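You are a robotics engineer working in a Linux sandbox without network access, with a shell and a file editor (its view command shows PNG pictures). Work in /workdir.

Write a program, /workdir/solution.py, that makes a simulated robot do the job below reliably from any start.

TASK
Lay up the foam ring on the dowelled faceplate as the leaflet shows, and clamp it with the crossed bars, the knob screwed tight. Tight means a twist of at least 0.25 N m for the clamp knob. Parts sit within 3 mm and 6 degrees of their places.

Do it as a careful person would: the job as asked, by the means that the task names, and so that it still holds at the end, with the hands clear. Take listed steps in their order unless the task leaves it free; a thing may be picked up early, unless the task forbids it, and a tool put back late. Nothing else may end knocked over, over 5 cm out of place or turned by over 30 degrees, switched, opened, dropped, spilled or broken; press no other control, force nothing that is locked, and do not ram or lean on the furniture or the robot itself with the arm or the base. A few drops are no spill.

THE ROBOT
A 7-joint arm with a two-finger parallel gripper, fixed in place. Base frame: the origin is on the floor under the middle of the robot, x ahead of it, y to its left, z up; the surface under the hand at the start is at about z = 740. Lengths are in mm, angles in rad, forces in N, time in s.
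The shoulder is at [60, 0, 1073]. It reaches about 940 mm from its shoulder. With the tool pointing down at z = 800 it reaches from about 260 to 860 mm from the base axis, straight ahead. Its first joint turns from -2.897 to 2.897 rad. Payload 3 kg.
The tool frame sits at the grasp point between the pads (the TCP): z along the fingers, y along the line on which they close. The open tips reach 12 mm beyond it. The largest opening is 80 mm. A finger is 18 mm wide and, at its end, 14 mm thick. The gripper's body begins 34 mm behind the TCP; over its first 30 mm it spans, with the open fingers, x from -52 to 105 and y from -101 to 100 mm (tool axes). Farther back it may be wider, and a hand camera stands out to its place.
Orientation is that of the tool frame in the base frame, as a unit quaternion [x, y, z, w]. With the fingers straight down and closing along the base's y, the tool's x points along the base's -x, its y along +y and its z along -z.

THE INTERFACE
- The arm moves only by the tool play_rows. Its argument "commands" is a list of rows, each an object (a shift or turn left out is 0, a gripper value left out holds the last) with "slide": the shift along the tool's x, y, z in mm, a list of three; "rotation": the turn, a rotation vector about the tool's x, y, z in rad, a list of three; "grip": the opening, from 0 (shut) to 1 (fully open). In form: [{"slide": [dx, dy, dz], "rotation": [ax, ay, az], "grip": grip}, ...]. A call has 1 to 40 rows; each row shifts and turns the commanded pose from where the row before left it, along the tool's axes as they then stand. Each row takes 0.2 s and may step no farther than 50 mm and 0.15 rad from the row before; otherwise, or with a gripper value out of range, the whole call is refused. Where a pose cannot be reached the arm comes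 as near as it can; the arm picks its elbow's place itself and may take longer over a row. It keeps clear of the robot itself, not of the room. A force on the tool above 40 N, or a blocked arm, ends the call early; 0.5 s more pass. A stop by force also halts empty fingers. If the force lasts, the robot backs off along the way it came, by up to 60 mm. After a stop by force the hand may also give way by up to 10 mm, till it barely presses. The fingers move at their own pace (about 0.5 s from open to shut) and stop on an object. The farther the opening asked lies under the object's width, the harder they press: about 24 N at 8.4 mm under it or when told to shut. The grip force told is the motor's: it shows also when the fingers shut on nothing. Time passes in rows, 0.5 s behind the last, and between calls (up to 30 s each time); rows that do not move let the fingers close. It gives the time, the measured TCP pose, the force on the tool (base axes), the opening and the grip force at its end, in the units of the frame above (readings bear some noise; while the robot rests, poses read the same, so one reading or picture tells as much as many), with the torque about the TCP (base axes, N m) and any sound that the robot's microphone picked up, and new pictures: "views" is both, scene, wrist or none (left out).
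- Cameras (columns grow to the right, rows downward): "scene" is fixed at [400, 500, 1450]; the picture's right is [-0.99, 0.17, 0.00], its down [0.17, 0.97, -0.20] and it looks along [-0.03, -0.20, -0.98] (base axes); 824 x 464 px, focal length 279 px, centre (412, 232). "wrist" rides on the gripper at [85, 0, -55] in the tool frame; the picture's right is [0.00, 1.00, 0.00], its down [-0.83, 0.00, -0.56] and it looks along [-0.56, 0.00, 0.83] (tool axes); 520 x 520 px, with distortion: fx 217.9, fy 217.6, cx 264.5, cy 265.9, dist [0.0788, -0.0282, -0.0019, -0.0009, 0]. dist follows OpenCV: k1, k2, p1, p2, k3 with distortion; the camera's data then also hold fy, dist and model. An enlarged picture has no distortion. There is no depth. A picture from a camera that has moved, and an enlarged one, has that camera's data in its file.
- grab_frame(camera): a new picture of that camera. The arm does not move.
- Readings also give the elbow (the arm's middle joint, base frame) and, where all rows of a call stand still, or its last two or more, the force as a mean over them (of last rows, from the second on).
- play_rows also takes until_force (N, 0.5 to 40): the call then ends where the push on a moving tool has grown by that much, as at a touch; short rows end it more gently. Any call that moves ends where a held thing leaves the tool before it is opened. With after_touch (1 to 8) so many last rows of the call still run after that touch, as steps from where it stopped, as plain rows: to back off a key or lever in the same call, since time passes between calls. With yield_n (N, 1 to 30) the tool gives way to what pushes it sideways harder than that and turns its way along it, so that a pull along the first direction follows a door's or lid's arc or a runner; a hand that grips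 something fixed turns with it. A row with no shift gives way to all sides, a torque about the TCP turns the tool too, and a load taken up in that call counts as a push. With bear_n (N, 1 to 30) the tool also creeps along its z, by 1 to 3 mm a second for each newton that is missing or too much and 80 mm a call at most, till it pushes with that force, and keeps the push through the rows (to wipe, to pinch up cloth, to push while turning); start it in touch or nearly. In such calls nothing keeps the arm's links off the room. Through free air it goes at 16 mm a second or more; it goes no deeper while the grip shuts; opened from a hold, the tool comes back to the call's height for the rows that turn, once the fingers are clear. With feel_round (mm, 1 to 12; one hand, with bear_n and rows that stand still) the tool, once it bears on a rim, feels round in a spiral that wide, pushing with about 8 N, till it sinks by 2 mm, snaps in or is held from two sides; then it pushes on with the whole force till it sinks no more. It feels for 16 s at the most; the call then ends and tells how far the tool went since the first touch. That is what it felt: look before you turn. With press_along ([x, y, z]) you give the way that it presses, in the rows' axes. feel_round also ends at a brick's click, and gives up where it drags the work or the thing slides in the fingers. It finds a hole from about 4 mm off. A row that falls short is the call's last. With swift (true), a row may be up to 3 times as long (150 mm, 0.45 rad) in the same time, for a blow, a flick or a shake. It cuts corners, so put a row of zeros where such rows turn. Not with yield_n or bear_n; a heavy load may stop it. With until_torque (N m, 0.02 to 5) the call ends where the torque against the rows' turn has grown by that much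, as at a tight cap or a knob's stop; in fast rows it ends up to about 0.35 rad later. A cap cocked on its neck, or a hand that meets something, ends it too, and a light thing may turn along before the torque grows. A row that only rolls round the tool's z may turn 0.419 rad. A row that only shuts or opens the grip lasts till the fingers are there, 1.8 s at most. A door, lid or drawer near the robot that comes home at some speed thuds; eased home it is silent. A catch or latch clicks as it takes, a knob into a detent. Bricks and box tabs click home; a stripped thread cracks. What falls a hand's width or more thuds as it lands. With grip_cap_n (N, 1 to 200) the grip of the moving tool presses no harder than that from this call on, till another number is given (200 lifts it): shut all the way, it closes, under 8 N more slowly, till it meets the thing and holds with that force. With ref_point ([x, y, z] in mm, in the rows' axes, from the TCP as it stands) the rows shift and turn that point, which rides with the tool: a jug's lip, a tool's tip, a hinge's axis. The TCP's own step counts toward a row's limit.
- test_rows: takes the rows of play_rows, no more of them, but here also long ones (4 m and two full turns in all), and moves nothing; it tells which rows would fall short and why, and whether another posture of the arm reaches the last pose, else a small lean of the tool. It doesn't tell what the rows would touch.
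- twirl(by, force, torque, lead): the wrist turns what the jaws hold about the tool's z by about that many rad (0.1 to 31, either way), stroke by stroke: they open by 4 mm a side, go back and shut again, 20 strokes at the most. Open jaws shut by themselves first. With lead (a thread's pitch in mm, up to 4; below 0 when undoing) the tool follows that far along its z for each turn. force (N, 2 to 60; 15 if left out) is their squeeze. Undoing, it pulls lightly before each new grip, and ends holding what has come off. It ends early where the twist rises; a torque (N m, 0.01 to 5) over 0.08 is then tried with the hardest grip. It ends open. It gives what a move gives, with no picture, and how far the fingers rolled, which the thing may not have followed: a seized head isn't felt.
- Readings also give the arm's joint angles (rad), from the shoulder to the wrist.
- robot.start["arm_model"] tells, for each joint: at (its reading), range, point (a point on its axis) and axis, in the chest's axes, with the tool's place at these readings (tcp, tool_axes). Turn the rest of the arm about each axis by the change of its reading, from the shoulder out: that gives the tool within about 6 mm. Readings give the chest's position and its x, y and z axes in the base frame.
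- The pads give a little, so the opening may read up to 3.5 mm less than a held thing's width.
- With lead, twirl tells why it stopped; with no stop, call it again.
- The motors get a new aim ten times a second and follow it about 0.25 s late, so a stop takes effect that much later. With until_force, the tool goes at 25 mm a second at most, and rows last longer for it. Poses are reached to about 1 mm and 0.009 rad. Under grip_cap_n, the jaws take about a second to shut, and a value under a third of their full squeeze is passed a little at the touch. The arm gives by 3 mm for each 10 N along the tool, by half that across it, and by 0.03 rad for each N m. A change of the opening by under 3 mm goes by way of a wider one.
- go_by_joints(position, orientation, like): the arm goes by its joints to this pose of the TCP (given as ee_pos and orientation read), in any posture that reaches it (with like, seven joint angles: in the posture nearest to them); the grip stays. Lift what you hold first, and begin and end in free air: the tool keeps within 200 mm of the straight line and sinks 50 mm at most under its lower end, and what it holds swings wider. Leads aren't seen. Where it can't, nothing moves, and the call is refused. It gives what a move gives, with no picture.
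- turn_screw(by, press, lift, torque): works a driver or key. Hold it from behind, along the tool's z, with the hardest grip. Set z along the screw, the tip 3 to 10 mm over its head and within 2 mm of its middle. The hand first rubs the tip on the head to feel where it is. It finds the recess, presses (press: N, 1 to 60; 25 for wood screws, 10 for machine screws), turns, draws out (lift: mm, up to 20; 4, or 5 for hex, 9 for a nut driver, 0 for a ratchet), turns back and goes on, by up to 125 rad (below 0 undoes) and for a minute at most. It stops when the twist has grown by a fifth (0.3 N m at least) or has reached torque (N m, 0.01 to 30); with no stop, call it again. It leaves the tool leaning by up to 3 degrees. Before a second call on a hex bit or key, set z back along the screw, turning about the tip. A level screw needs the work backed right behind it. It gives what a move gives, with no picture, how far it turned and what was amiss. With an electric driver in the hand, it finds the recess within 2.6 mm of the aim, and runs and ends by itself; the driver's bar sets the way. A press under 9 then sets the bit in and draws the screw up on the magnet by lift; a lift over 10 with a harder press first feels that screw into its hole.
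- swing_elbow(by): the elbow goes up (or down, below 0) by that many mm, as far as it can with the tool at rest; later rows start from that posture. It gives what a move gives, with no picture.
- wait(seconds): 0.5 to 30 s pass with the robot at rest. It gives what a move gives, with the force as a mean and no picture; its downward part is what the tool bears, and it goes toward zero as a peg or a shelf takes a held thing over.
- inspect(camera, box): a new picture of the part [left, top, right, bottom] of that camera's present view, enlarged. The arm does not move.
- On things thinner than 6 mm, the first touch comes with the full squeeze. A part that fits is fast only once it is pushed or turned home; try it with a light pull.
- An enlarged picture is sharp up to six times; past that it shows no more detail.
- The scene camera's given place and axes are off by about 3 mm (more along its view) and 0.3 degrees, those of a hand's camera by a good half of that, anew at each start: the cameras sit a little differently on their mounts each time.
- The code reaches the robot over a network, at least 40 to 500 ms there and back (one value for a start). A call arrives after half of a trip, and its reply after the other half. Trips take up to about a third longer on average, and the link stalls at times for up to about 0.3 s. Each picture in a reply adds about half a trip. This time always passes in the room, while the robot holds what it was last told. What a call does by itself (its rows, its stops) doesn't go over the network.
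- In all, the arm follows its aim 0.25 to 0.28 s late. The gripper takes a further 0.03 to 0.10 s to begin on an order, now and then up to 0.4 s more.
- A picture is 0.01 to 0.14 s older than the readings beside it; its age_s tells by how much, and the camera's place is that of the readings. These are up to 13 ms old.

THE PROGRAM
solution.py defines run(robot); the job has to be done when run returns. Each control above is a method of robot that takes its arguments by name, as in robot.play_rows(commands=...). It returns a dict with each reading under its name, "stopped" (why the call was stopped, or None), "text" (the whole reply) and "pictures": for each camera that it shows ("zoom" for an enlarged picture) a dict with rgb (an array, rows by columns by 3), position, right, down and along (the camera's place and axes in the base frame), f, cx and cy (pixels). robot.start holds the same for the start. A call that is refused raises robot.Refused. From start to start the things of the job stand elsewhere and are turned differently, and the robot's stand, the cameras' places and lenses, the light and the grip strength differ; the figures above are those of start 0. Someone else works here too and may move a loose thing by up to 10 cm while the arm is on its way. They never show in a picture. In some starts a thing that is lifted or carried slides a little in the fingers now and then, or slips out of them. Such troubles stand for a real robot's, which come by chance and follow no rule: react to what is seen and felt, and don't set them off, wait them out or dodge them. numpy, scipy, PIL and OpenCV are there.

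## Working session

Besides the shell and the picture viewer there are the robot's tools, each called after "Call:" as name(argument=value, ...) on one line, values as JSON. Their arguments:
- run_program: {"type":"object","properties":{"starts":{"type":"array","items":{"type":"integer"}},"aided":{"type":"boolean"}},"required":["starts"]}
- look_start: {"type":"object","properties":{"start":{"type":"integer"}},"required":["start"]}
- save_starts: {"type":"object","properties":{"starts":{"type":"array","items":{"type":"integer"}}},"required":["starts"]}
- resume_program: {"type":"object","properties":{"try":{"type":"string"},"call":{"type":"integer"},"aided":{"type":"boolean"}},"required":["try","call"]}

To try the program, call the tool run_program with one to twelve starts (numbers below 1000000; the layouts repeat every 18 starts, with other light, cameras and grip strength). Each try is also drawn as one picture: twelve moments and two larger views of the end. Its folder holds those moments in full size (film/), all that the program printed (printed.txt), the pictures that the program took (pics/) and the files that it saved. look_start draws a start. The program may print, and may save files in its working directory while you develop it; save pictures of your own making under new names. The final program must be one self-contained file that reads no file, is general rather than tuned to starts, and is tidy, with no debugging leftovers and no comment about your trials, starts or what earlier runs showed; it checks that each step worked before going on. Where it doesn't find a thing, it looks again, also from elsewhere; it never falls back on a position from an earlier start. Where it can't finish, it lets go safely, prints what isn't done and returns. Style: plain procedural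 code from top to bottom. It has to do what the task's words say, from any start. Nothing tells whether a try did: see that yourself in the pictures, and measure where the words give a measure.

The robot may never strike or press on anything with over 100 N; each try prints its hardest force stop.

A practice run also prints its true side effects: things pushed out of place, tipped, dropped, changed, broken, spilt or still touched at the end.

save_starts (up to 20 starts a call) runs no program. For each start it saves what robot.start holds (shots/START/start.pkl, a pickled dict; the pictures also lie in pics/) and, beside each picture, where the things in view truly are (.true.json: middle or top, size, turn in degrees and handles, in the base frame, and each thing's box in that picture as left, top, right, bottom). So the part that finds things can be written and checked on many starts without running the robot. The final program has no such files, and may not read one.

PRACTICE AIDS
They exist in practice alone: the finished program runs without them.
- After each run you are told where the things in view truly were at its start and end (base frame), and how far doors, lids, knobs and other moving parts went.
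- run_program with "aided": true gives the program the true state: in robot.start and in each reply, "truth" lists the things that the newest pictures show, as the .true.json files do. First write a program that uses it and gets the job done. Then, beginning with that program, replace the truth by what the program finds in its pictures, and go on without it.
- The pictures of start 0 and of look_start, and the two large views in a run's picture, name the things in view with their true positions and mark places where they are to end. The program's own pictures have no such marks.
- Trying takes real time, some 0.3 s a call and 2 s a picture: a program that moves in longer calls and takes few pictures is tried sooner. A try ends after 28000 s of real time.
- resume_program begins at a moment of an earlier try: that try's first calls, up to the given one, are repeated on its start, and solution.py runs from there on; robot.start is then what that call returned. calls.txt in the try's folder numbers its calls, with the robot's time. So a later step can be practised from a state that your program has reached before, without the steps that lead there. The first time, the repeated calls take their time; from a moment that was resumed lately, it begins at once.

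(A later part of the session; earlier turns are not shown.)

```bash
cd /workdir; cat src/a_kit.py src/b_arm.py
```

```text
"""Lay up the foam ring on the dowelled faceplate and clamp it, in the leaflet's order.

The hand's camera measures the plate and the parts by fitting their edges. Each part is then measured again from
near, picked up, measured in the fingers, lowered over its pins by touch and checked on its seat. A part that
slips out is looked for and, if it has toppled, stood up again.

Lengths are in mm, angles in rad. A pose is a 4x4 matrix in the base frame. A part's own frame lies in its top
face, z up: at its hole, or for a foam segment at the centre of the ring, with x through the segment's middle.
"""
import itertools

import cv2
import numpy as np
from scipy import ndimage
from scipy.spatial import KDTree
from scipy.spatial.transform import Rotation

# ---------------------------------------------------------------- the kit and the robot

STEPS = ['prop'] + ['green'] * 4 + ['cream'] * 4 + ['pink'] * 4 + ['plain', 'blue', 'washer', 'knob']
SEGMENTS = {'green': (109.0, 30.0), 'cream': (105.0, 15.0), 'pink': (101.0, 30.0)}    # outer radius, holes' degrees
ROUNDS = {'prop': 17.0, 'washer': 16.0, 'knob': 22.0}                                 # outer radius
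BARS = ('plain', 'blue')
HEIGHT = dict(prop=75.0, green=25.0, cream=25.0, pink=25.0, plain=20.0, blue=20.0, washer=10.0, knob=28.0,
              plate=21.0)
SEAT = dict(prop=75.0, green=25.0, cream=50.0, pink=75.0, plain=95.0, blue=95.0, washer=105.0, knob=133.0)
RING_INNER, SEGMENT_HOLE, STUD_HOLE, KNOB_HUB, KNOB_STAR = 63.1, 4.8, 5.8, 11.0, 16.0
BAR_HALF_LENGTH, BAR_HALF_WIDTH, NOTCH_HALF = 100.0, 17.0, 17.9
PLATE_RADIUS, PLATE_HEIGHT, DOWEL_HEIGHT, STUD_HEIGHT = 120.0, 21.0, 90.0, 122.5
LEAFLET_HALF, LEAFLET_SLOPE = 214.0, 0.42
DOWEL_ANGLES = np.radians([quarter + side for quarter in (0, 90, 180, 270) for side in (-15, 15)])
DOWELS = 84.1 * np.c_[np.cos(DOWEL_ANGLES), np.sin(DOWEL_ANGLES)]
GRASP_HEIGHT = dict(prop=-7.0, green=-3.0, cream=-3.0, pink=-3.0, plain=-2.0, blue=-2.0, washer=3.5, knob=-6.0)
PITCHES = (0.0, -0.12, 0.12, -0.25, 0.25, 0.4)
SIDE_PITCHES = (-0.2, -0.3, -0.4, 0.8, 0.88, -0.1, 0.0, 0.7, 0.6, 0.15, 0.3, 0.45)
STEADY = dict(prop=0.22, washer=0.6, knob=0.3)      # tilt from which a part rocks upright by itself
APPROACH_GAP, RELEASE_GAP, HOVER = 13.0, 8.0, 42.0
TIPPING_OPENING, BAR_END_GRASP, PAST_UPRIGHT = 50.0, 82.0, 0.2
NUDGES = ((0, 0), (0.9, 0.5), (-0.9, -0.5), (-0.5, 0.9), (0.5, -0.9))
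THREAD_PITCH, KNOB_TORQUE = 1.5, 0.45

# Hue (degrees) and range of saturation in the plane of log(R/G), log(B/G), against the grey of the table.
COLOURS = dict(green=(-160, 0.18, 2.0), cream=(-70, 0.10, 0.42), pink=(-5, 0.18, 0.9), blue=(135, 0.22, 3.0),
               plain=(-58, 0.30, 1.3), prop=(-58, 0.30, 1.3), plate=(-33, 0.35, 1.5))
# How far to each side of an expected edge the picture is searched, round by round of a fit.
WIDE_SPANS, SPANS, FINE_SPANS = (20, 10, 5, 2, 1), (5, 3, 2, 1.2, 0.8), (3, 2, 1.2, 0.8)

TABLE_GUESS = 740.0
SHOULDER = np.array([60.0, 0.0, 1073.0])
WRIST_NEAR, WRIST_FAR = 222.0, 709.0        # usable distances from the shoulder to the wrist
YAW_RANGE = (-1.75, 3.3)                    # usable yaw of the tool against the arm's direction
CAMERA_PLACE = np.array([85.0, 0.0, -55.0])
CAMERA_AXES = np.array([[0.0, 1.0, 0.0], [-0.827, 0.0, -0.562], [-0.562, 0.0, 0.827]])
# Where the hand looks at the plate from: the wrist's turn, its pitch, the distance and how far aside.
CHECK_STANDS = ((0.0, 0.3, 215, 0), (2.0, 0.0, 215, 0))
PLATE_STANDS = ((0.0, 0.5, 235, 0), (-1.3, 0.0, 165, 60), (-0.3, 0.0, 165, -70), (0.6, 0.15, 290, 100),
                (1.4, -0.15, 235, -80), (2.0, 0.0, 165, 70), (2.9, 0.0, 175, -40))
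UP = np.array([0.0, 0.0, 1.0])

job = {}    # what is known of the arm, the table and the parts


# ---------------------------------------------------------------- poses

def pose(place=(0, 0, 0), turn=(0, 0, 0)):
    matrix = np.eye(4)
    matrix[:3, :3] = cv2.Rodrigues(np.array(turn, float))[0]
    matrix[:3, 3] = place
    return matrix


def flat(x, y, z, yaw=0.0):
    return pose((x, y, z), (0, 0, yaw))


def tool_down(place, yaw, pitch=0.0):
    """Fingers down, the camera behind them as seen along yaw; a positive pitch swings the tips backward."""
    return flat(*place, yaw) @ pose(turn=(0, np.pi + pitch, 0))


def shifted(matrix, shift):
    return pose(shift) @ matrix


def raised(matrix, height):
    return shifted(matrix, (0, 0, height))


def at_height(matrix, z):
    return raised(matrix, z - matrix[2, 3])


def inverse(matrix):
    return np.linalg.inv(matrix)


def apply(matrix, points):
    return np.asarray(points, float) @ matrix[:3, :3].T + matrix[:3, 3]


def turn_of(matrix):
    return Rotation.from_matrix(matrix[:3, :3]).as_rotvec()


def angle_between(a, b):
    return np.linalg.norm(turn_of(inverse(a) @ b))


def yaw_of(matrix):
    return np.arctan2(matrix[1, 0], matrix[0, 0])


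def lean_of(matrix):
    return np.arccos(min(1.0, abs(matrix[2, 2])))


def backed(tool, distance):
    """The tool drawn back from a grasp, as straight up as the pads' plane allows."""
    way = UP - tool[2, 1] * tool[:3, 1]
    return shifted(tool, distance * way / np.linalg.norm(way))


def direction(angle):
    return np.array([np.cos(angle), np.sin(angle), 0.0])


def polar(place):
    x, y = np.asarray(place[:2]) - SHOULDER[:2]
    return np.hypot(x, y), np.arctan2(y, x)


def lean_and_yaw(tool):
    """Splits the tool's orientation into its lean from straight down and its yaw, unwound as the wrist has it."""
    axis = np.cross(-UP, tool[:3, 2])
    lean = axis / max(np.linalg.norm(axis), 1e-9) * np.arccos(np.clip(-tool[2, 2], -1, 1))
    upright = pose(turn=-lean) @ tool
    neutral = polar(tool[:3, 3])[1] + np.mean(YAW_RANGE)
    yaw = np.arctan2(-upright[1, 0], -upright[0, 0])
    return lean, neutral + (yaw - neutral + np.pi) % (2 * np.pi) - np.pi


def wrist_turn(tool):
    return lean_and_yaw(tool)[1] - polar(tool[:3, 3])[1]


def wrist_strain(tool):
    return abs(wrist_turn(tool) - np.mean(YAW_RANGE))


def wrist_of(tool):
    """The middle of the wrist, and that of the forearm's end, which stands out beside it."""
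    behind = tool[:3, 3] - 207.0 * tool[:3, 2]
    inward = SHOULDER - behind - (SHOULDER - behind) @ tool[:3, 2] * tool[:3, 2]
    x, y, _ = inward @ tool[:3, :3] / np.linalg.norm(inward)
    return apply(tool, [(88 * x, 88 * y, -207), (88 * x - 85 * y, 88 * y + 85 * x, -207)])


def in_reach(tool, spare=0.0):
    return (WRIST_NEAR + spare < np.linalg.norm(wrist_of(tool)[0] - SHOULDER) < WRIST_FAR - spare
            and YAW_RANGE[0] + spare / 100 < wrist_turn(tool) < YAW_RANGE[1] - spare / 100)


# ---------------------------------------------------------------- shapes

def own_middle(kind):
    """The middle of the part's top face, in its own frame."""
    return np.array([0.92 * (SEGMENTS[kind][0] + RING_INNER) / 2 if kind in SEGMENTS else 0.0, 0.0, 0.0])


def middle(kind, where):
    return apply(where, own_middle(kind))


def beyond_both(a, b):
    """Signed distance from a corner whose two faces lie at the signed distances a and b."""
    return np.hypot(np.maximum(a, 0), np.maximum(b, 0)) + np.minimum(np.maximum(a, b), 0)


def outline_distance(kind, x, y):
    """Signed distance from the part's outline as seen from above, in its own frame."""
    if kind in SEGMENTS:
        radius = np.hypot(x, y)
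        a, b = np.maximum(radius - SEGMENTS[kind][0], RING_INNER - radius), (np.abs(y) - x) * np.sqrt(0.5)
    elif kind in BARS:
        a, b = np.abs(x) - BAR_HALF_LENGTH, np.abs(y) - BAR_HALF_WIDTH
    else:
        return np.hypot(x, y) - ROUNDS.get(kind, PLATE_RADIUS)
    return beyond_both(a, b)


def solid_distance(kind, where, points):
    x, y, z = apply(inverse(where), points).T
    return beyond_both(outline_distance(kind, x, y), np.maximum(z, -z - HEIGHT[kind]))


def arc_edge(centre, radius, count, span=np.pi, outward=1, cap=1):
    """Edge samples, one to a row: point, tangent, normal of the side face, normal of the top or bottom face.

    A sample without the last lies on a round side and shows only in outline."""
    angles = np.linspace(-span, span, count, endpoint=span < np.pi)
    radial = np.c_[np.cos(angles), np.sin(angles), np.zeros(count)]
    return np.c_[centre + radius * radial, np.cross(UP, radial), outward * radial, np.tile(cap * UP, (count, 1))]


def line_edge(start, end, count, side, cap=1):
    tangent = np.subtract(end, start) / np.linalg.norm(np.subtract(end, start))
    return np.c_[np.linspace(start, end, count), np.tile(np.r_[tangent, side, cap * UP], (count, 1))]


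def hole_edge(centre, radius, cap=1):
    return arc_edge(centre, radius, 20, outward=0, cap=cap)


def side_edges(radius, top, bottom, count):
    sides = [direction(angle) for angle in np.arange(48) * np.pi / 24]
    return [line_edge(radius * side - top * UP, radius * side - bottom * UP, count, side, 0) for side in sides]


def segment_edges(kind):
    outer, holes = SEGMENTS[kind]
    edges = []
    for z, cap in ((0.0, 1), (-HEIGHT[kind], -1)):
        edges += [arc_edge((0, 0, z), outer, 36, 0.74, 1, cap), arc_edge((0, 0, z), RING_INNER, 24, 0.72, -1, cap)]
        for side in (-1, 1):
            along, out = direction(side * np.pi / 4), direction(side * 3 * np.pi / 4)
            origin = z * UP - 0.5 * out
            edges.append(line_edge(origin + (RING_INNER + 3) * along, origin + (outer - 3) * along, 14, out, cap))
            edges.append(hole_edge(z * UP + np.hypot(*DOWELS[0]) * direction(side * np.radians(holes)),
                                   SEGMENT_HOLE, cap))
    return edges


def bar_edges(kind):
    length, width, notched = BAR_HALF_LENGTH, BAR_HALF_WIDTH, 1 if kind == 'plain' else -1
    edges = []
    for z, cap in ((0.0, 1), (-HEIGHT[kind], -1)):
        floor = -HEIGHT[kind] / 2 if cap == notched else z
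        edges.append(hole_edge((0, 0, floor), STUD_HOLE, cap))
        for s in (-1, 1):
            edges += [line_edge((e * 21, s * width, z), (e * 97, s * width, z), 16, (0, s, 0), cap) for e in (-1, 1)]
            edges.append(line_edge((-14, s * width, floor), (14, s * width, floor), 6, (0, s, 0), cap))
            edges.append(line_edge((s * length, -14, z), (s * length, 14, z), 14, (s, 0, 0), cap))
            if cap == notched:
                edges.append(line_edge((s * NOTCH_HALF, -14, z), (s * NOTCH_HALF, 14, z), 10, (-s, 0, 0), cap))
    return edges


def round_edges(kind):
    radius, depth = ROUNDS[kind], KNOB_STAR if kind == 'knob' else HEIGHT[kind]
    hole = 5.3 if kind == 'knob' else STUD_HOLE
    edges = [arc_edge((0, 0, 0), radius, 48), hole_edge((0, 0, 0), hole),
             arc_edge((0, 0, -depth), radius, 48, cap=-1), hole_edge((0, 0, -HEIGHT[kind]), hole, -1)]
    if kind == 'knob':
        edges.append(arc_edge((0, 0, -HEIGHT[kind]), KNOB_HUB, 32, outward=0, cap=-1))
        edges += side_edges(radius - 0.5, 3, depth - 3, 6) + side_edges(KNOB_HUB, depth + 3, HEIGHT[kind] - 2, 5)
    if kind == 'prop':
        edges += side_edges(radius, 4, depth - 4, 14)
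    return edges


EDGES = {kind: np.vstack(segment_edges(kind)) for kind in SEGMENTS}
EDGES.update({kind: np.vstack(bar_edges(kind)) for kind in BARS})
EDGES.update({kind: np.vstack(round_edges(kind)) for kind in ROUNDS})
EDGES['rim'] = arc_edge((0, 0, 0), PLATE_RADIUS, 90)
EDGES['tips'] = np.vstack([arc_edge((x, y, DOWEL_HEIGHT), 2.1, 12) for x, y in DOWELS])
EDGES['plate'] = np.vstack([EDGES['rim'], EDGES['tips'], arc_edge((0, 0, STUD_HEIGHT), 4.0, 16)])


def face_points(kind):
    """Points all over the part's top face and along its edges."""
    x, y = np.mgrid[-120:121:8, -120:121:8].reshape(2, -1)
    inside = outline_distance(kind, x, y) < 0
    return np.vstack([np.c_[x, y, 0 * x][inside], EDGES[kind][:, :3]])


POINTS = {kind: face_points(kind) for kind in EDGES if kind in HEIGHT}
PINS = [(x, y, 4.0, DOWEL_HEIGHT) for x, y in DOWELS] + [(0.0, 0.0, 5.0, STUD_HEIGHT)]
POINTS['plate'] = np.vstack([face_points('rim')] + [arc_edge((x, y, z), radius, 8)[:, :3] for x, y, radius, top in PINS
                                                     for z in np.linspace(10, top, 12)])
POINTS['leaflet'] = np.array([(LEAFLET_SLOPE * up, side, up) for up in range(0, 290, 10)
                              for side in np.linspace(-LEAFLET_HALF - 10, LEAFLET_HALF + 10, 45)])

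# Boxes round the hand, in the tool's frame: body, its swell, the box at its back, camera, bracket, wrist.
HAND_BOXES = [((-22, -103, -100), (22, 103, -34)), ((-32, -70, -100), (32, 70, -50)), ((-53, -35, -100), (0, 35, -55)),
              ((72, -16, -80), (108, 16, -40)), ((0, -8, -100), (85, 8, -66)), ((-65, -90, -190), (65, 90, -105))]


def finger_boxes(opening):
    boxes = []
    for inner, outer, near, far in ((0, 14, -8, 12), (4, 21, -21, -8), (4, 27, -34, -21)):
        inner, outer = inner + opening / 2, outer + opening / 2
        boxes += [((-9, inner, near), (9, outer, far)), ((-9, -outer, near), (9, -inner, far))]
    return boxes


def corners(low, high):
    return np.array(list(itertools.product(*zip(low, high))), float)


HAND_CORNERS = np.vstack([corners(*box) for box in HAND_BOXES])


# ---------------------------------------------------------------- what lies where

def apart(kind, a, b):
    """The farthest that a point of the part lies apart in these two poses."""
    points = np.array([(0, 0, 0), (0, 0, -HEIGHT[kind])]) if kind in ROUNDS else EDGES[kind][::7, :3]
    return np.linalg.norm(apply(a, points) - apply(b, points), axis=1).max()


def tilt_of(kind, where):
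    """How far the part is from upright; all but the knob and the bars are alike both ways up."""
    return np.arccos(np.clip(where[2, 2], -1, 1)) if kind in BARS + ('knob',) else lean_of(where)


def is_toppled(kind, where):
    return tilt_of(kind, where) > (0.3 if kind in ROUNDS else 0.7)


def is_upside_down(kind, where):
    return tilt_of(kind, where) > 2.2


def above_table(kind, where):
    return apply(where, POINTS[kind])[:, 2].min() - job['table']


def is_plain_upright(kind, where):
    return tilt_of(kind, where) < 0.01 and above_table(kind, where) < 1


def is_over_plate(place, margin):
    return np.linalg.norm(place[:2] - job['plate'][:2, 3]) < PLATE_RADIUS + margin


def placed_parts():
    return [(kind, job['plate'] @ seat) for kind, seat in job['placed']]


def solids_near(place, but=None):
    """The plate, the parts on it and the loose parts round this place, as (kind, pose)."""
    solids = [(part['kind'], part['pose']) for part in job['parts'] if part is not but]
    solids += placed_parts() + [('plate', job['plate'])]
    return [(kind, where) for kind, where in solids if solid_distance(kind, where, [place])[0] < 130]


def steps_left():
    return STEPS[len(job['placed']):]


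def kinds_left():
    return list(dict.fromkeys(steps_left()))


def missing_kinds():
    found = [part['kind'] for part in job['parts']]
    return [kind for kind in kinds_left() if found.count(kind) < steps_left().count(kind)]


def is_lost(kind):
    """Tells whether the part that is due has been found once and is now missing."""
    return job['stretch'] is not None and kind == steps_left()[0] and kind in missing_kinds()


def forget(part):
    job['parts'] = [other for other in job['parts'] if other is not part]


def within_table(place):
    """How far the place lies inside the stretch of the table over which the kit was laid out."""
    return cv2.pointPolygonTest(job['stretch'], tuple(place[:2]), True)


# ---------------------------------------------------------------- the arm

def tool_now():
    reading = job['reading']
    return pose(reading['ee_pos'], Rotation.from_quat(reading['orientation']).as_rotvec())


def is_at(aim, slack):
    return np.linalg.norm(tool_now()[:3, 3] - aim[:3, 3]) < slack and angle_between(tool_now(), aim) < slack / 200


def note(reading, aim=None, trust=0.0):
    """Takes in a reply and tells whether the arm got to the aim.

    The arm wanders about its aim, more so in fast moves. The pose from which the next rows count is therefore moved
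    toward the measured one only by the share trust."""
    job['reading'] = reading
    expected = aim is not None and not reading['stopped']
    if expected and not is_at(aim, 5):
        job['reading'] = job['robot'].wait(seconds=1.5)
    arrived = expected and is_at(aim, 11)
    job['aim'] = tool_now()
    if arrived:
        job['aim'] = shifted(job['aim'], (1 - trust) * (aim[:3, 3] - job['aim'][:3, 3]))
    return arrived


def rows_between(start, end, step):
    turn = turn_of(inverse(start) @ end)
    shift = end[:3, 3] - start[:3, 3]
    count = int(max(1, np.ceil(np.linalg.norm(shift) / step), np.ceil(np.linalg.norm(turn) / 0.14)))
    axes = [(start @ pose(turn=turn * i / count))[:3, :3] for i in range(count)]
    return [{'slide': (a.T @ shift / count).tolist(), 'rotation': (turn / count).tolist()} for a in axes]


def follow(path, step=45.0, opening=None, **options):
    """Moves the tool through the poses of the path. Tells whether it got to the last one."""
    rows, aims = [], []
    aim = job['aim']
    for end in path:
        for row in rows_between(aim, end, step):
            aim = aim @ pose(row['slide'], row['rotation'])
            rows.append(row)
            aims.append(aim)
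    if opening is not None:
        rows[0]['grip'] = min(opening / 80.0, 1.0)
    for first in range(0, len(rows), 40):
        reply = job['robot'].play_rows(commands=rows[first:first + 40], **options)
        if not note(reply, aims[first:first + 40][-1], 0.5 if step < 4 else 0.15):
            return False
    return True


def set_grip(opening):
    note(job['robot'].play_rows(commands=[{'grip': min(opening / 80.0, 1.0)}]), job['aim'])
    return job['reading']['opening']


def level_path(start, end):
    """Straight from pose to pose, round the zone too near the shoulder, the wrist turning within its range."""
    (lean_a, yaw_a), (lean_b, yaw_b) = lean_and_yaw(start), lean_and_yaw(end)
    nearest = min(polar(start[:3, 3])[0], polar(end[:3, 3])[0], 360.0)
    count = int(max(1, np.ceil(np.linalg.norm(end[:3, 3] - start[:3, 3]) / 38), np.ceil(abs(yaw_b - yaw_a) / 0.125),
                    np.ceil(np.linalg.norm(lean_b - lean_a) / 0.06)))
    path = []
    for share in np.arange(1, count + 1) / count:
        place = start[:3, 3] + share * (end[:3, 3] - start[:3, 3])
        radius, azimuth = polar(place)
        place = place + max(0.0, nearest - radius) * direction(azimuth)
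        lean, yaw = lean_a + share * (lean_b - lean_a), yaw_a + share * (yaw_b - yaw_a)
        path.append(pose(place, lean) @ tool_down((0, 0, 0), yaw))
    return path


def travel_height(hanging=15.0):
    return job['table'] + PLATE_HEIGHT + STUD_HEIGHT + hanging + 25.0


def go_to(target, hanging=15.0, opening=None):
    """Up, across above the stud with what hangs under the tool, and down to the target, where it settles."""
    start, height = job['aim'], travel_height(hanging)
    if np.linalg.norm(target[:2, 3] - start[:2, 3]) < 25 and angle_between(start, target) < 0.3:
        return follow([target] * 3, opening=opening)
    if start[2, 3] < height - 5 and not follow([at_height(start, height)]):
        return False
    path = level_path(job['aim'], at_height(target, max(height, target[2, 3])))
    return follow(path + [path[-1]] + [target] * 4, opening=opening)
```

```bash
cd /workdir; cat src/e_plan.py; cat src/debug.py; cat hook_hang.py; cat mkset.py; cat resume.py; cat ev.sh
```

```text
# ---------------------------------------------------------------- planning

def stack_points():
    return np.vstack([apply(where, POINTS[kind]) for kind, where in placed_parts() + [('plate', job['plate'])]])


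def everything_but(part):
    """Points on the plate, what is on it, the leaflet and the other loose parts."""
    points = [apply(other['pose'], POINTS[other['kind']]) for other in job['parts'] if other is not part]
    return np.vstack(points + [stack_points(), apply(job['leaflet'], POINTS['leaflet'])])


def obstacles(part, where):
    points = everything_but(part)
    return points[np.linalg.norm(points - middle(part['kind'], where), axis=1) < 340]


def hand_clearance(tool, opening, points):
    own = apply(inverse(tool), points)
    own = own[(np.abs(own - (25, 0, -80)) < (110, 130, 130)).all(1)]
    forearm = wrist_of(tool)[1]
    least = min(apply(tool, HAND_CORNERS)[:, 2].min() - job['table'] - 6,
                np.linalg.norm(points - forearm, axis=1).min(initial=forearm[2] - job['table']) - 58)
    if apply(tool, corners((-9, -opening / 2 - 14, 12), (9, opening / 2 + 14, 12)))[:, 2].min() < job['table']:
        return 0.0
    for low, high in HAND_BOXES + finger_boxes(opening):
        outside = np.maximum(np.maximum(low - own, own - high), 0)
        least = min(least, np.sqrt((outside ** 2).sum(1).min(initial=1e4)))
    return least


def grip_width(kind):
    return SEGMENTS[kind][0] - RING_INNER + 0.6 if kind in SEGMENTS else 2 * ROUNDS.get(kind, BAR_HALF_WIDTH)


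def grasps(kind):
    """The ways to hold the part, as (awkwardness, the tool's pose in the part's frame)."""
    z = GRASP_HEIGHT[kind]
    if kind in SEGMENTS:
        radius = (SEGMENTS[kind][0] + RING_INNER - 0.6) / 2
        holds = [(2 * angle ** 2 / 0.3, radius * direction(angle) + z * UP, angle + side * np.pi / 2)
                 for angle in np.linspace(-0.56, 0.56, 9) for side in (-1, 1)]
    elif kind in BARS:
        holds = [(abs(offset - 42) / 20, offset * direction(yaw) + z * UP, yaw)
                 for offset in (37, 42, 49, 56) for yaw in (0, np.pi)]
    else:
        holds = [(0.0, z * UP, yaw) for yaw in np.arange(24) * np.pi / 12]
    pitches = (0.0,) if kind == 'knob' else (0.0, -0.1, 0.1) if kind == 'washer' else PITCHES
    return [(cost + 4 * abs(pitch), tool_down(place, yaw, pitch)) for cost, place, yaw in holds for pitch in pitches]


def free_seats(kind, where):
    """The poses, in the plate's frame, in which this part may be laid; a round one as it is turned now."""
    if kind in SEGMENTS:
        turns = np.arange(4) * np.pi / 2 + (0 if kind == 'cream' else np.pi / 4)
        seats = [flat(0, 0, SEAT[kind], turn) for turn in turns]
        taken = [seat for name, seat in job['placed'] if name == kind]
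        return [seat for seat in seats if not any(np.allclose(seat, other) for other in taken)]
    if kind in BARS:
        return [flat(0, 0, SEAT[kind], turn + (kind == 'plain') * np.pi / 2) for turn in (0, np.pi)]
    return [flat(0, 0, SEAT[kind], turn) for turn in np.arange(8) * np.pi / 4 + yaw_of(inverse(job['plate']) @ where)]


def seat_for(kind, where, grasp):
    """The free seat that the arm reaches most easily with this grasp, or None."""
    best, least = None, np.inf
    for seat in free_seats(kind, where):
        tool = job['plate'] @ seat @ grasp
        strain = wrist_strain(tool)
        if strain < least and all(in_reach(at_height(tool, job['plate'][2, 3] + z)) for z in (90, 190)):
            best, least = seat, strain
    return best


def room_to_pick(part, tool, points):
    """The hand's clearance in this grasp of the part; none where the arm cannot go there and lift."""
    spare = 15.0 * part['failures']
    if not (in_reach(tool, spare) and in_reach(raised(tool, 140), spare)):
        return 0.0
    return hand_clearance(tool, grip_width(part['kind']) + APPROACH_GAP, points)


def plan_pick(part, where=None):
    """The best grasp of the part that the arm reaches, there and at a seat, with the hand clear: (cost, grasp)."""
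    kind, where = part['kind'], part['pose'] if where is None else where
    best, points = (np.inf, None), obstacles(part, where)
    for cost, grasp in sorted(grasps(kind), key=lambda option: option[0]):
        if cost >= best[0] or is_toppled(kind, where):
            break
        tool = where @ grasp
        room = room_to_pick(part, tool, points)
        cost += 0.3 * max(0.0, 14 - room) + 0.5 * (not in_reach(tool, 15 * part['failures'] + 15)) + 4 * lean_of(tool)
        if room > 3.5 and cost < best[0] and seat_for(kind, where, grasp) is not None:
            best = (cost, grasp)
    return best


def slide_is_free(part, where, shift):
    """Tells whether the part can slide by this shift, clear of all else and within the stretch of the table in use."""
    kind, points = part['kind'], obstacles(part, shifted(where, shift / 2))
    rooms = [solid_distance(kind, shifted(where, share * shift), points).min(initial=99)
             for share in np.linspace(0, 1, 6)]
    return min(rooms) > min(6.0, rooms[0] - 0.5) and within_table(middle(kind, where) + shift) > 15


def press_spots(kind, where):
    if is_toppled(kind, where):
        heights = apply(where, POINTS[kind])[:, 2]
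        top = POINTS[kind][heights > heights.max() - 1.5]
        groups = [top[top[:, 0] > 0], top[top[:, 0] < 0]] if kind in BARS else [top]
        return apply(where, [group.mean(0) for group in groups if len(group)])
    if kind in SEGMENTS:
        return apply(where, [(SEGMENTS[kind][0] + RING_INNER) / 2 * direction(angle) for angle in (0, -0.35, 0.35)])
    return apply(where, [(offset, 0, 0) for offset in ((-32, 32, -60, 60) if kind in BARS else (0,))])


def can_press(tool, opening, shift, points, spare=5.0):
    """Tells whether the hand can come down to this pose and go on by the shift, clear of the points."""
    ways = [shifted(tool, share * shift) for share in (0, 0.5, 1)]
    return (all(in_reach(way, spare) and in_reach(raised(way, 140), spare) for way in ways)
            and all(hand_clearance(way, opening, points) > 4 for way in ways))


def plan_press(spots, shift, points, spare):
    """A pose in which the shut fingers' tips rest on one of the spots and can go on by this shift, or None."""
    leans, turns = (0.0, 0.2, 0.4, 0.6, -0.42, 0.8), np.radians((0, 180, 30, -30, 150, 210, 60, -60, 120, 240, 90, -90))
    tools = (tool_down(spot, polar(spot)[1] + turn, lean) @ pose((9 * np.sign(lean), 0, -12))
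             for lean, spot, turn in itertools.product(leans, spots, turns))
    return next((tool for tool in tools if can_press(tool, 0.0, shift, points, spare)), None)


def fingertip_poses(where, shift, points):
    """For each open finger, a pose in which it rests on the segment and can go on by this shift, clear of the stud."""
    points, tools = points[points[:, 2] > where[2, 3] + 5], []
    for side in (1, -1):
        for roll, radius, angle in itertools.product((0.1, 0.2, 0.3), (78, 86, 94), (0.0, 0.55, -0.55)):
            tip = shifted(where, -shift / 2) @ tool_down(radius * direction(angle), angle + side * np.pi / 2)
            tool = tip @ pose(turn=(side * roll, 0, 0)) @ pose((0, -side * 54, -12))
            if can_press(tool, 80.0, shift, points):
                tools.append(tool)
                break
    return sorted(tools, key=wrist_strain)


def hook_poses(kind, where, shift, points):
    """Poses in which one open finger hangs inside the ring, clear of the stud, and can pull the segment this way."""
    points, own = points[points[:, 2] > where[2, 3] - 45], apply(where, POINTS[kind])
    tilts = sorted(itertools.product((0.0, 0.25, -0.25), repeat=2), key=np.linalg.norm)
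    for (roll, pitch), angle in itertools.product(tilts, (0.0, 0.25, -0.25)):
        spot = (RING_INNER - 15) * direction(angle) - 9 * UP
        tools = [where @ tool_down(spot, angle + turn, pitch) @ pose(turn=(roll, 0, 0)) @ pose((0, side, -12))
                 for turn in np.arange(12) * np.pi / 6 for side in (47, -47)]
        for tool in sorted(tools, key=wrist_strain):
            if can_press(tool, 80.0, shift, points) and hand_clearance(tool, 80.0, own) > 3:
                yield tool


def side_grasps(part, where):
    """The ways open to hold a toppled round part so that pitching the hand tilts it: (the hand's pitch, grasp)."""
    kind = part['kind']
    points = np.vstack([obstacles(part, where), apply(where, POINTS[kind])])
    yaws = np.arctan2(where[1, 2], where[0, 2]) + np.arange(0, 2 * np.pi, np.pi if lean_of(where) > 0.2 else np.pi / 4)
    rolls, depths = ((0.0, 0.25, -0.25), (14, 61, 38)) if kind == 'prop' else ((0.0,), (7,))
    for rise, roll, depth, pitch, yaw in itertools.product((0, 6), rolls, depths, SIDE_PITCHES, yaws):
        spot, rolled = apply(where, (0, 0, -depth)), pose(turn=roll * direction(yaw))
        spot[2] = max(spot[2], job['table'] + 17)
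        tool = shifted(rolled, spot) @ tool_down(max(rise, 26 * abs(roll)) * UP, yaw, pitch)
        if room_to_pick(part, tool, points) > 3.5:
            yield pitch, inverse(where) @ tool


def on_table(kind, held, tool):
    return raised(tool, -above_table(kind, tool @ held))


def righting_pitch(kind, held, goal):
    """The hand's pitch that sets the held part on the table with about that tilt, as (miss, pitch), or None."""
    tools = {pitch: tool_down((600, 0, 0), np.pi * (pitch > 0), pitch) for pitch in np.arange(-0.9, 1.4, 0.03)}
    for miss, pitch in sorted((abs(tilt_of(kind, tool @ held) - goal), pitch) for pitch, tool in tools.items()):
        if miss < STEADY[kind] and hand_clearance(on_table(kind, held, tools[pitch]), 60, np.zeros((0, 3))) > 4:
            return max(miss, 0.1), pitch
    return None


def free_spots(part):
    """Places on the table with room round them, the roomiest first."""
    places = make_grid(job['plate'][:2, 3], 720, 30.0).reshape(-1, 2)
    places = np.array([place for place in places if within_table(place) > 40 and 330 < polar(place)[0] < 700])
    rooms = KDTree(everything_but(part)[:, :2]).query(places)[0]
    return [places[index] for index in np.argsort(-rooms)[:25] if rooms[index] > 40]


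def set_down_poses(part, held, pitch, spots):
    """The poses in which the hand, so pitched, can set the held part down on one of these spots."""
    kind = part['kind']
    for spot in spots:
        points = obstacles(part, flat(*spot, job['table']))
        for turn in np.array((0, -1, 1, -2, 2, -3, 3, -4)) * 0.5 + 2.9 * (pitch > 0.3):
            tool = on_table(kind, held, tool_down((*spot, 0), polar(spot)[1] + turn, pitch))
            if (in_reach(tool, 25) and in_reach(raised(tool, 180), 25) and hand_clearance(tool, 60, points) > 4
                    and solid_distance(kind, tool @ held, points).min(initial=99) > 20):
                yield tool


def plan_righting(part, where, spots):
    """A grasp of the toppled part and the tool's pose in which it then stands on one of the spots, or None.

    A knob that lies upside down is first brought onto its rim."""
    goal = np.pi / 2 if is_upside_down(part['kind'], where) else 0.0
    holds = [grasp for _, grasp in itertools.islice(side_grasps(part, where), 60)]
    options = [(righting_pitch(part['kind'], inverse(grasp), goal), grasp) for grasp in holds]
    for (_, pitch), grasp in sorted((option for option in options if option[0]), key=lambda option: option[0][0]):
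        for tool in set_down_poses(part, inverse(grasp), pitch, spots):
            return grasp, tool
    return None


def plan_moving(part, spots):
    """A grasp of the toppled part and the tool's pose for laying it where it can then be stood up, or None."""
    for pitch, grasp in itertools.islice(side_grasps(part, part['pose']), 2):
        for tool in set_down_poses(part, inverse(grasp), pitch, spots[:8]):
            if plan_righting(part, tool @ inverse(grasp), spots[:8]) is not None:
                return grasp, tool
    return None


def plan_tipping(part, where):
    """The start and the rising shift of a push that tips a segment or bar from its edge onto its bottom, or None."""
    kind = part['kind']
    own, points = apply(where, POINTS[kind]), obstacles(part, where)
    height, back = own[:, 2].max() - job['table'], np.arctan2(-where[1, 2], -where[0, 2])
    for yaw, turn in itertools.product((back,) if kind in BARS else (back, back + np.pi), (0, np.pi)):
        way = direction(yaw)
        place = own.mean(0) + (((own - own.mean(0)) @ way).min() - 17) * way
        tool = tool_down((*place[:2], job['table'] + 0.65 * height + 6.5), yaw + turn)
        shift = (12 + 0.65 * height) * (way + 0.7 * UP)
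        if (slide_is_free(part, where, height * way) and can_press(tool, TIPPING_OPENING, shift, points)
                and hand_clearance(tool, TIPPING_OPENING, own) > 4):
            return tool, shift
    return None


def laying_paths(part, pitch):
    """The paths by which the hand, at first so pitched, can lay down a hanging bar with its foot on the table."""
    place, length = middle(part['kind'], part['pose']), BAR_HALF_LENGTH + BAR_END_GRASP
    spots = sorted(free_spots(part), key=lambda spot: np.linalg.norm(spot - place[:2]))
    for spot, turn in itertools.product(spots, (0.0, 0.5, -0.5, 1.0, -1.0)):
        yaw, centre = polar(spot)[1] + turn + 2.9 * (pitch > 0), np.r_[spot, job['table']]
        way, points = np.sign(pitch) * direction(yaw), obstacles(part, pose(centre))
        path = [tool_down(centre + length * ((1.1 * np.sin(tilt) - 0.55) * way + np.cos(tilt) * UP), yaw, lean)
                for tilt, lean in np.linspace((PAST_UPRIGHT, pitch), (1.47, 0.0), 14)]
        if (all(within_table(centre + end * way) > 0 for end in (-length / 2, length / 2))
                and np.linalg.norm(points[:, :2] - spot, axis=1).min(initial=999) > 0.7 * length
                and all(in_reach(tool, 25) and hand_clearance(tool, 60, points) > 4 for tool in path)):
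            yield path


def plan_turning_over(part, where):
    """A grasp at one end of a bar that lies upside down, and a path that lays it down the right way up, or None."""
    points = obstacles(part, where)
    for pitch, end in itertools.product((0.8, 0.6, 0.45, -0.35, 0.3), (1, -1)):
        yaw = yaw_of(where) + np.pi * (end * pitch < 0)
        tool = tool_down(apply(where, (end * BAR_END_GRASP, 0, -16.5)), yaw, pitch)
        if room_to_pick(part, tool, points) > 3.5:
            for path in laying_paths(part, pitch - np.sign(pitch) * (np.pi / 2 + PAST_UPRIGHT)):
                return inverse(where) @ tool, path
    return None


def pick_cost(part, where):
    """How awkward it would be to pick the part, or to put it right, if it lay there."""
    kind = part['kind']
    if not is_toppled(kind, where):
        return plan_pick(part, where)[0]
    if kind in ROUNDS:
        return 0.0 if any(side_grasps(part, where)) else np.inf
    return 0.0 if (plan_turning_over if is_upside_down(kind, where) else plan_tipping)(part, where) else np.inf


def plan_slide(part):
    """A shift that brings the part to where it can be picked, with the pose for pressing on it, or None.

    A round part on its side is rolled rather than dragged along its axis."""
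    kind, where = part['kind'], part['pose']
    farthest = 35 if is_toppled(kind, where) and kind not in BARS else 140
    best, least = None, np.inf
    for distance, angle in itertools.product((15, 28, 45, 70, 100, 140), np.arange(16) * np.pi / 8):
        shift = distance * direction(angle)
        if distance / 30 < least - 1e-6 and slide_is_free(part, where, shift):
            dragged = abs(direction(angle) @ where[:3, 2]) * (kind in ROUNDS)
            cost = distance / 30 + 2 * dragged + pick_cost(part, shifted(where, shift))
            if cost < least:
                shift = min(distance, farthest) * direction(angle)
                points = obstacles(part, shifted(where, shift / 2))
                tool = plan_press(press_spots(kind, where), shift, points, 5 + 15.0 * part['failures'])
                if tool is not None:
                    best, least = (shift, tool), cost
    return best




# ---- development hooks
import pickle as _pickle, time as _time, sys as _sys, copy as _copy
np.set_printoptions(precision=2, suppress=True, linewidth=200)
_views, _log, _calls = [], [], [0]
def _say(*a):
    _log.append('%4d %6.1f ' % (_calls[0], job['reading']['t']) + ' '.join(str(x) for x in a))
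def _state():
    s = {k: job[k] for k in job if k not in ('robot', 'reading', 'parts')}
    s['parts'] = [{k: p[k] for k in p if k != 'view'} for p in job['parts']]
    return _copy.deepcopy(s)
_make_view = make_view
def make_view(picture, on_hand):
    view = _make_view(picture, on_hand)
    view['n'] = len(_views)
    _views.append(dict(picture=dict(picture), on_hand=on_hand, reading={k: job['reading'][k] for k in ('t', 'ee_pos', 'orientation', 'opening')},
                       job=_state(), call=_calls[0], fits=[], by=_sys._getframe(2).f_code.co_name))
    _views[-1]['picture']['rgb'] = cv2.imencode('.png', picture['rgb'])[1]
    _say('VIEW', view['n'], _views[-1]['by'])
    return view
_fit_shape = fit_shape
def fit_shape(view, kind, guess, *a, **k):
    where, met = _fit_shape(view, kind, guess, *a, **k)
    by = _sys._getframe(1).f_code.co_name
    if by == 'fit_lying':
        by = _sys._getframe(2).f_code.co_name
    if by not in ('find_parts', 'tilted_guesses', 'fallen_fits', 'fit_plate', 'follow_plate', 'fell_on_pins', 'reach_knob', '<listcomp>', '<genexpr>') and not (by == 'fit_held' and len(a[1]) < 5):
        _views[view['n']]['fits'].append((kind, guess, where, met))
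        d = inverse(guess @ pose(own_middle(kind))) @ where @ pose(own_middle(kind))
        _say('  fit', by, kind, 'met %.2f' % met, d[:3, 3], np.degrees(turn_of(d)), 'at', middle(kind, where))
    return where, met
def _wrap(name, show):
    f = globals()[name]
    def g(*a, **k):
        r = f(*a, **k)
        t = show(r, *a, **k)
        if t is not None:
            _say(name, t)
        return r
    globals()[name] = g
def _err(target):
    t = tool_now()
    return 'z %.1f err %s rot %s F %s' % (t[2, 3], t[:3, 3] - target[:3, 3], 1000 * turn_of(t @ inverse(target)), job['reading']['force'])
_wrap('creep', lambda r, target, *a: '%s %s' % (r, _err(target)))
_wrap('follow', lambda r, path, *a, **k: None if r or 'changed by as much' in str(job['reading']['stopped']) else 'SHORT %s | %s' % (_err(path[-1]), str(job['reading']['stopped'])[:50]))
_wrap('set_grip', lambda r, o: '%.1f -> %.1f' % (o, r))
_wrap('pick', lambda r, part, grasp: '%s %s lean %.2f turn %.2f r %.0f' % (part['kind'], r is not None, lean_of(grasp), wrist_turn(part['pose'] @ grasp), polar((part['pose'] @ grasp)[:3, 3])[0]))
_wrap('slide', lambda r, part, shift, tool: '%s %s lean %.2f' % (part['kind'], shift, lean_of(tool)))
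_wrap('do_step', lambda r, kind: '%s %s ==========' % (kind, r))
_wrap('update_parts', lambda r, *a: 'missing %s n %d' % (missing_kinds(), len(job['parts'])))
_wrap('calibrate', lambda r, *a: 'met %.2f plate %s yaw %.2f mount %s %s' % (r, job['plate'][:3, 3], np.degrees(yaw_of(job['plate'])), job['mount'][:3, 3], 1000 * turn_of(job['mount'])))
_wrap('lower_onto_pins', lambda r, kind, tool, o: '%s entry %.1f %s' % (r, tool[2, 3] + entry_height(kind), _err(tool)))
def _held(r, view, kind, held):
    if r is None: return 'NONE'
    _views[view['n']]['held'] = (kind, held, r)
    d = r @ inverse(held)
    if apart(kind, r, held) > 3:
        _views[view['n']]['fits'] = [(kind, None, tool_now() @ r, 0)]
        return 'SLID %s shift %s turn %s met %.2f' % (kind, d[:3, 3], np.degrees(turn_of(d)), edges_met(dict(view, solids=[]), kind, tool_now() @ r))
_wrap('fit_held', _held)
_wrap('is_seated', lambda r, *a: None if r else 'NOT SEATED')
_wrap('seen_on_seat', lambda r, *a: None if r else 'UNSEEN')
_wrap('fell_on_pins', lambda r, *a: 'FELL %s' % r)
_wrap('stand_up', lambda r, part: 'STAND UP tilt %.2f %s' % (tilt_of(part['kind'], part['pose']), r) if is_toppled(part['kind'], part['pose']) else None)
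_wrap('tip_over', lambda r, part: 'TIP %s' % r)
_wrap('turn_over', lambda r, part: 'TURN OVER %s' % r)
_wrap('plan_moving', lambda r, *a: 'MOVING %s' % (r is not None))
_wrap('first_hold', lambda r, *a: 'misjudged %s' % job['misjudged'])
_wrap('find_parts', lambda r, view, kind, c, h, fallen: 'FALLEN %s %s' % (kind, [(middle(kind, w), round(float(tilt_of(kind, w)), 2), round(float(edges_met(view, kind, w)), 2)) for w in r]) if fallen and not _views[view['n']]['fits'].extend((kind, w, w, 0) for w in r) else None)
_wrap('pull_outward', lambda r, kind, where, aside, p: 'PULL %s z %.0f aside %.2f' % (r, where[2, 3], aside))
_wrap('drag_outward', lambda r, where, aside, p: 'DRAG aside %.2f' % aside)
_wrap('settle', lambda r, *a: 'SETTLE %s' % r)
_wrap('put_back', lambda r, *a: 'PUT BACK')
_wrap('look_closely', lambda r, p: None if r else 'GONE ' + p['kind'])
_wrap('plate_in_place', lambda r, p: None if r else 'PLATE GONE')
_states = []
_do_step = do_step
def do_step(kind):
    _states.append((_calls[0], kind, _state()))
    return _do_step(kind)
_DROP, _STOP = [], 99
_go_to = go_to
def go_to(target, hanging=15.0, opening=None):
    if job.get('carried') and _DROP and _DROP[0][0] == job['carried'][0]['kind'] and _sys._getframe(1).f_code.co_name == 'bring_onto_pins':
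        share = _DROP.pop(0)[1]
        top = at_height(job['aim'], travel_height(hanging))
        follow([top])
        if share:
            path = level_path(job['aim'], at_height(target, top[2, 3]))
            follow(path[:max(1, int(share * len(path)))])
        set_grip(70)
        job['robot'].wait(seconds=1); _say('DROPPED at', tool_now()[:3, 3])
        return False
    return _go_to(target, hanging, opening)
_steps_left = steps_left
_do_step2 = do_step
def do_step(kind):
    return len(job['placed']) < _STOP and _do_step2(kind)
_RESUME = None
if _RESUME:
    def look_round():
        _calls[0], _, state = _pickle.loads(_RESUME)
        job.update(state)
        for p in job['parts']: p.setdefault('seen_from', p['pose'][:3, 3] + 300 * UP)
        return True
class _Robot:
    def __init__(self, robot):
        self._r, self.start, self.Refused = robot, robot.start, robot.Refused
    def __getattr__(self, name):
        def call(**k):
            r = getattr(self._r, name)(**k)
            _calls[0] += 1
            if 'feel_round' in k:
                _say('FEEL', repr(r['text']))
            if name == 'wait':
                _say('WAIT', job['reading']['ee_pos'], r['ee_pos'], job['reading']['joint angles'], r['joint angles'])
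            if name == 'twirl':
                _say(name, k, {x: r[x] for x in r if x in ('ee_pos', 'force', 'ft_torque', 'opening', 'stopped', 'heard', 'strokes', 'fingers rolled')}, '')
            elif r.get('heard'):
                _say('HEARD', r['heard'])
            return r
        return call
_run = run
def run(robot):
    t0 = _time.process_time()
    try:
        _run(_Robot(robot))
    finally:
        _pickle.dump(_views, open('views.pkl', 'wb'))
        _pickle.dump(_states, open('states.pkl', 'wb'))
        open('log.txt', 'w').write('\n'.join(_log) + '\n')
        print('cpu', round(_time.process_time() - t0), 'views', len(_views), 'placed', len(job['placed']))
_FIRST = None
if _FIRST:
    _look_round = look_round
    def look_round():
        r = _look_round()
        STEPS.remove(_FIRST); STEPS.insert(0, _FIRST)
        return r
    class _Done(Exception): pass
    _bring = bring_onto_pins
    def bring_onto_pins(kind, held, seat):
        if not _DROP:
            print('recovered all', kind, lean_of(held)); put_back(*job['carried']); raise _Done()
        return _bring(kind, held, seat)
    _run2 = run
    def run(robot):
        try: _run2(robot)
        except _Done: pass

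_lower = lower_onto_pins
def lower_onto_pins(kind, tool, outward):
    return _lower(kind, tool, -1.2 * outward)
_finish = finish_seating
def finish_seating(kind, seat):
    r = _finish(kind, seat)
    if r and kind in SEGMENTS and steps_left()[1] == kind:
        ease_outward(seat, np.pi, 3.5, everything_but(None)); _say('PROVOKE inward')
    return r
import sys,pickle,os,re
os.system('sh /workdir/mk.sh')
from off import *
run=sys.argv[1]; nth=int(sys.argv[2]) if len(sys.argv)>2 else 0
V=vw.load(run); seen=[]; last=None
for l in open(f'runs/{run}/log.txt').read().split('\n'):
    m=re.search(r'VIEW (\d+)',l)
    if m: last=int(m.group(1))
    if 'NOT SEATED' in l:
        x=V[last]; n=len(x['job']['placed'])
        if n not in [s[0] for s in seen]: seen.append((n,last,int(l.split()[0])))
n,last,call=seen[nth]; x=V[last]; v=view_of(x); kind=STEPS[n]
best=max(((max(fit_shape(v,kind,raised(job['plate']@seat,z),(1,1,3,0.04,0.04,0.02),FINE_SPANS)[1] for z in range(0,40,4)),seat) for seat in free_seats(kind,np.eye(4))),key=lambda f:f[0])[1]
s=open('solution.py').read()+'''
def look_round():
    state, kind, seat = _pickle.loads(%r)
    job.update(state)
    job.setdefault('mirages', []); job.setdefault('carried', None)
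    print('seated before', seen_on_seat(kind, seat), 'settled', settle(kind, seat))
    return False
_follow3 = follow
def follow(path, *a, **k):
    if len(path) == 3 and a == (1.5,):
        _follow3(path[:1], *a); _say('pressed', _err(path[0]), job['reading']['ft_torque'])
        _follow3(path[1:2], *a); _say('dragged', _err(path[1]), job['reading']['ft_torque'])
        return _follow3(path[2:], *a)
    return _follow3(path, *a, **k)
'''%pickle.dumps((x['job'],kind,best))
open('solution.py','w').write(s); print('resume',run,'at call',call,kind)
import sys,pickle,os
os.system('sh /workdir/mk.sh')
S=pickle.load(open(f'/workdir/runs/{sys.argv[1]}/states.pkl','rb'))
st=[s for s in S if len(s[2]['placed'])==int(sys.argv[2])][0]
s=open('/workdir/solution.py').read().replace('_RESUME = None','_RESUME = '+repr(pickle.dumps(st)))
open('/workdir/solution.py','w').write(s); print('resume at call',st[0],st[1])
for d in "$@"; do echo "== $d $(tail -1 /workdir/runs/$d/printed.txt)"; grep -E "SLID|DROPPED|MOVING|STAND|FALLEN|FELL|UNSEEN|SETTLE|NONE|NOT SEATED|PUT BACK|GONE|SHORT|HEARD|slide |lower_onto_pins False|do_step .* False" /workdir/runs/$d/log.txt | cut -c1-${W:-170} | head -${N:-14}; done
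```

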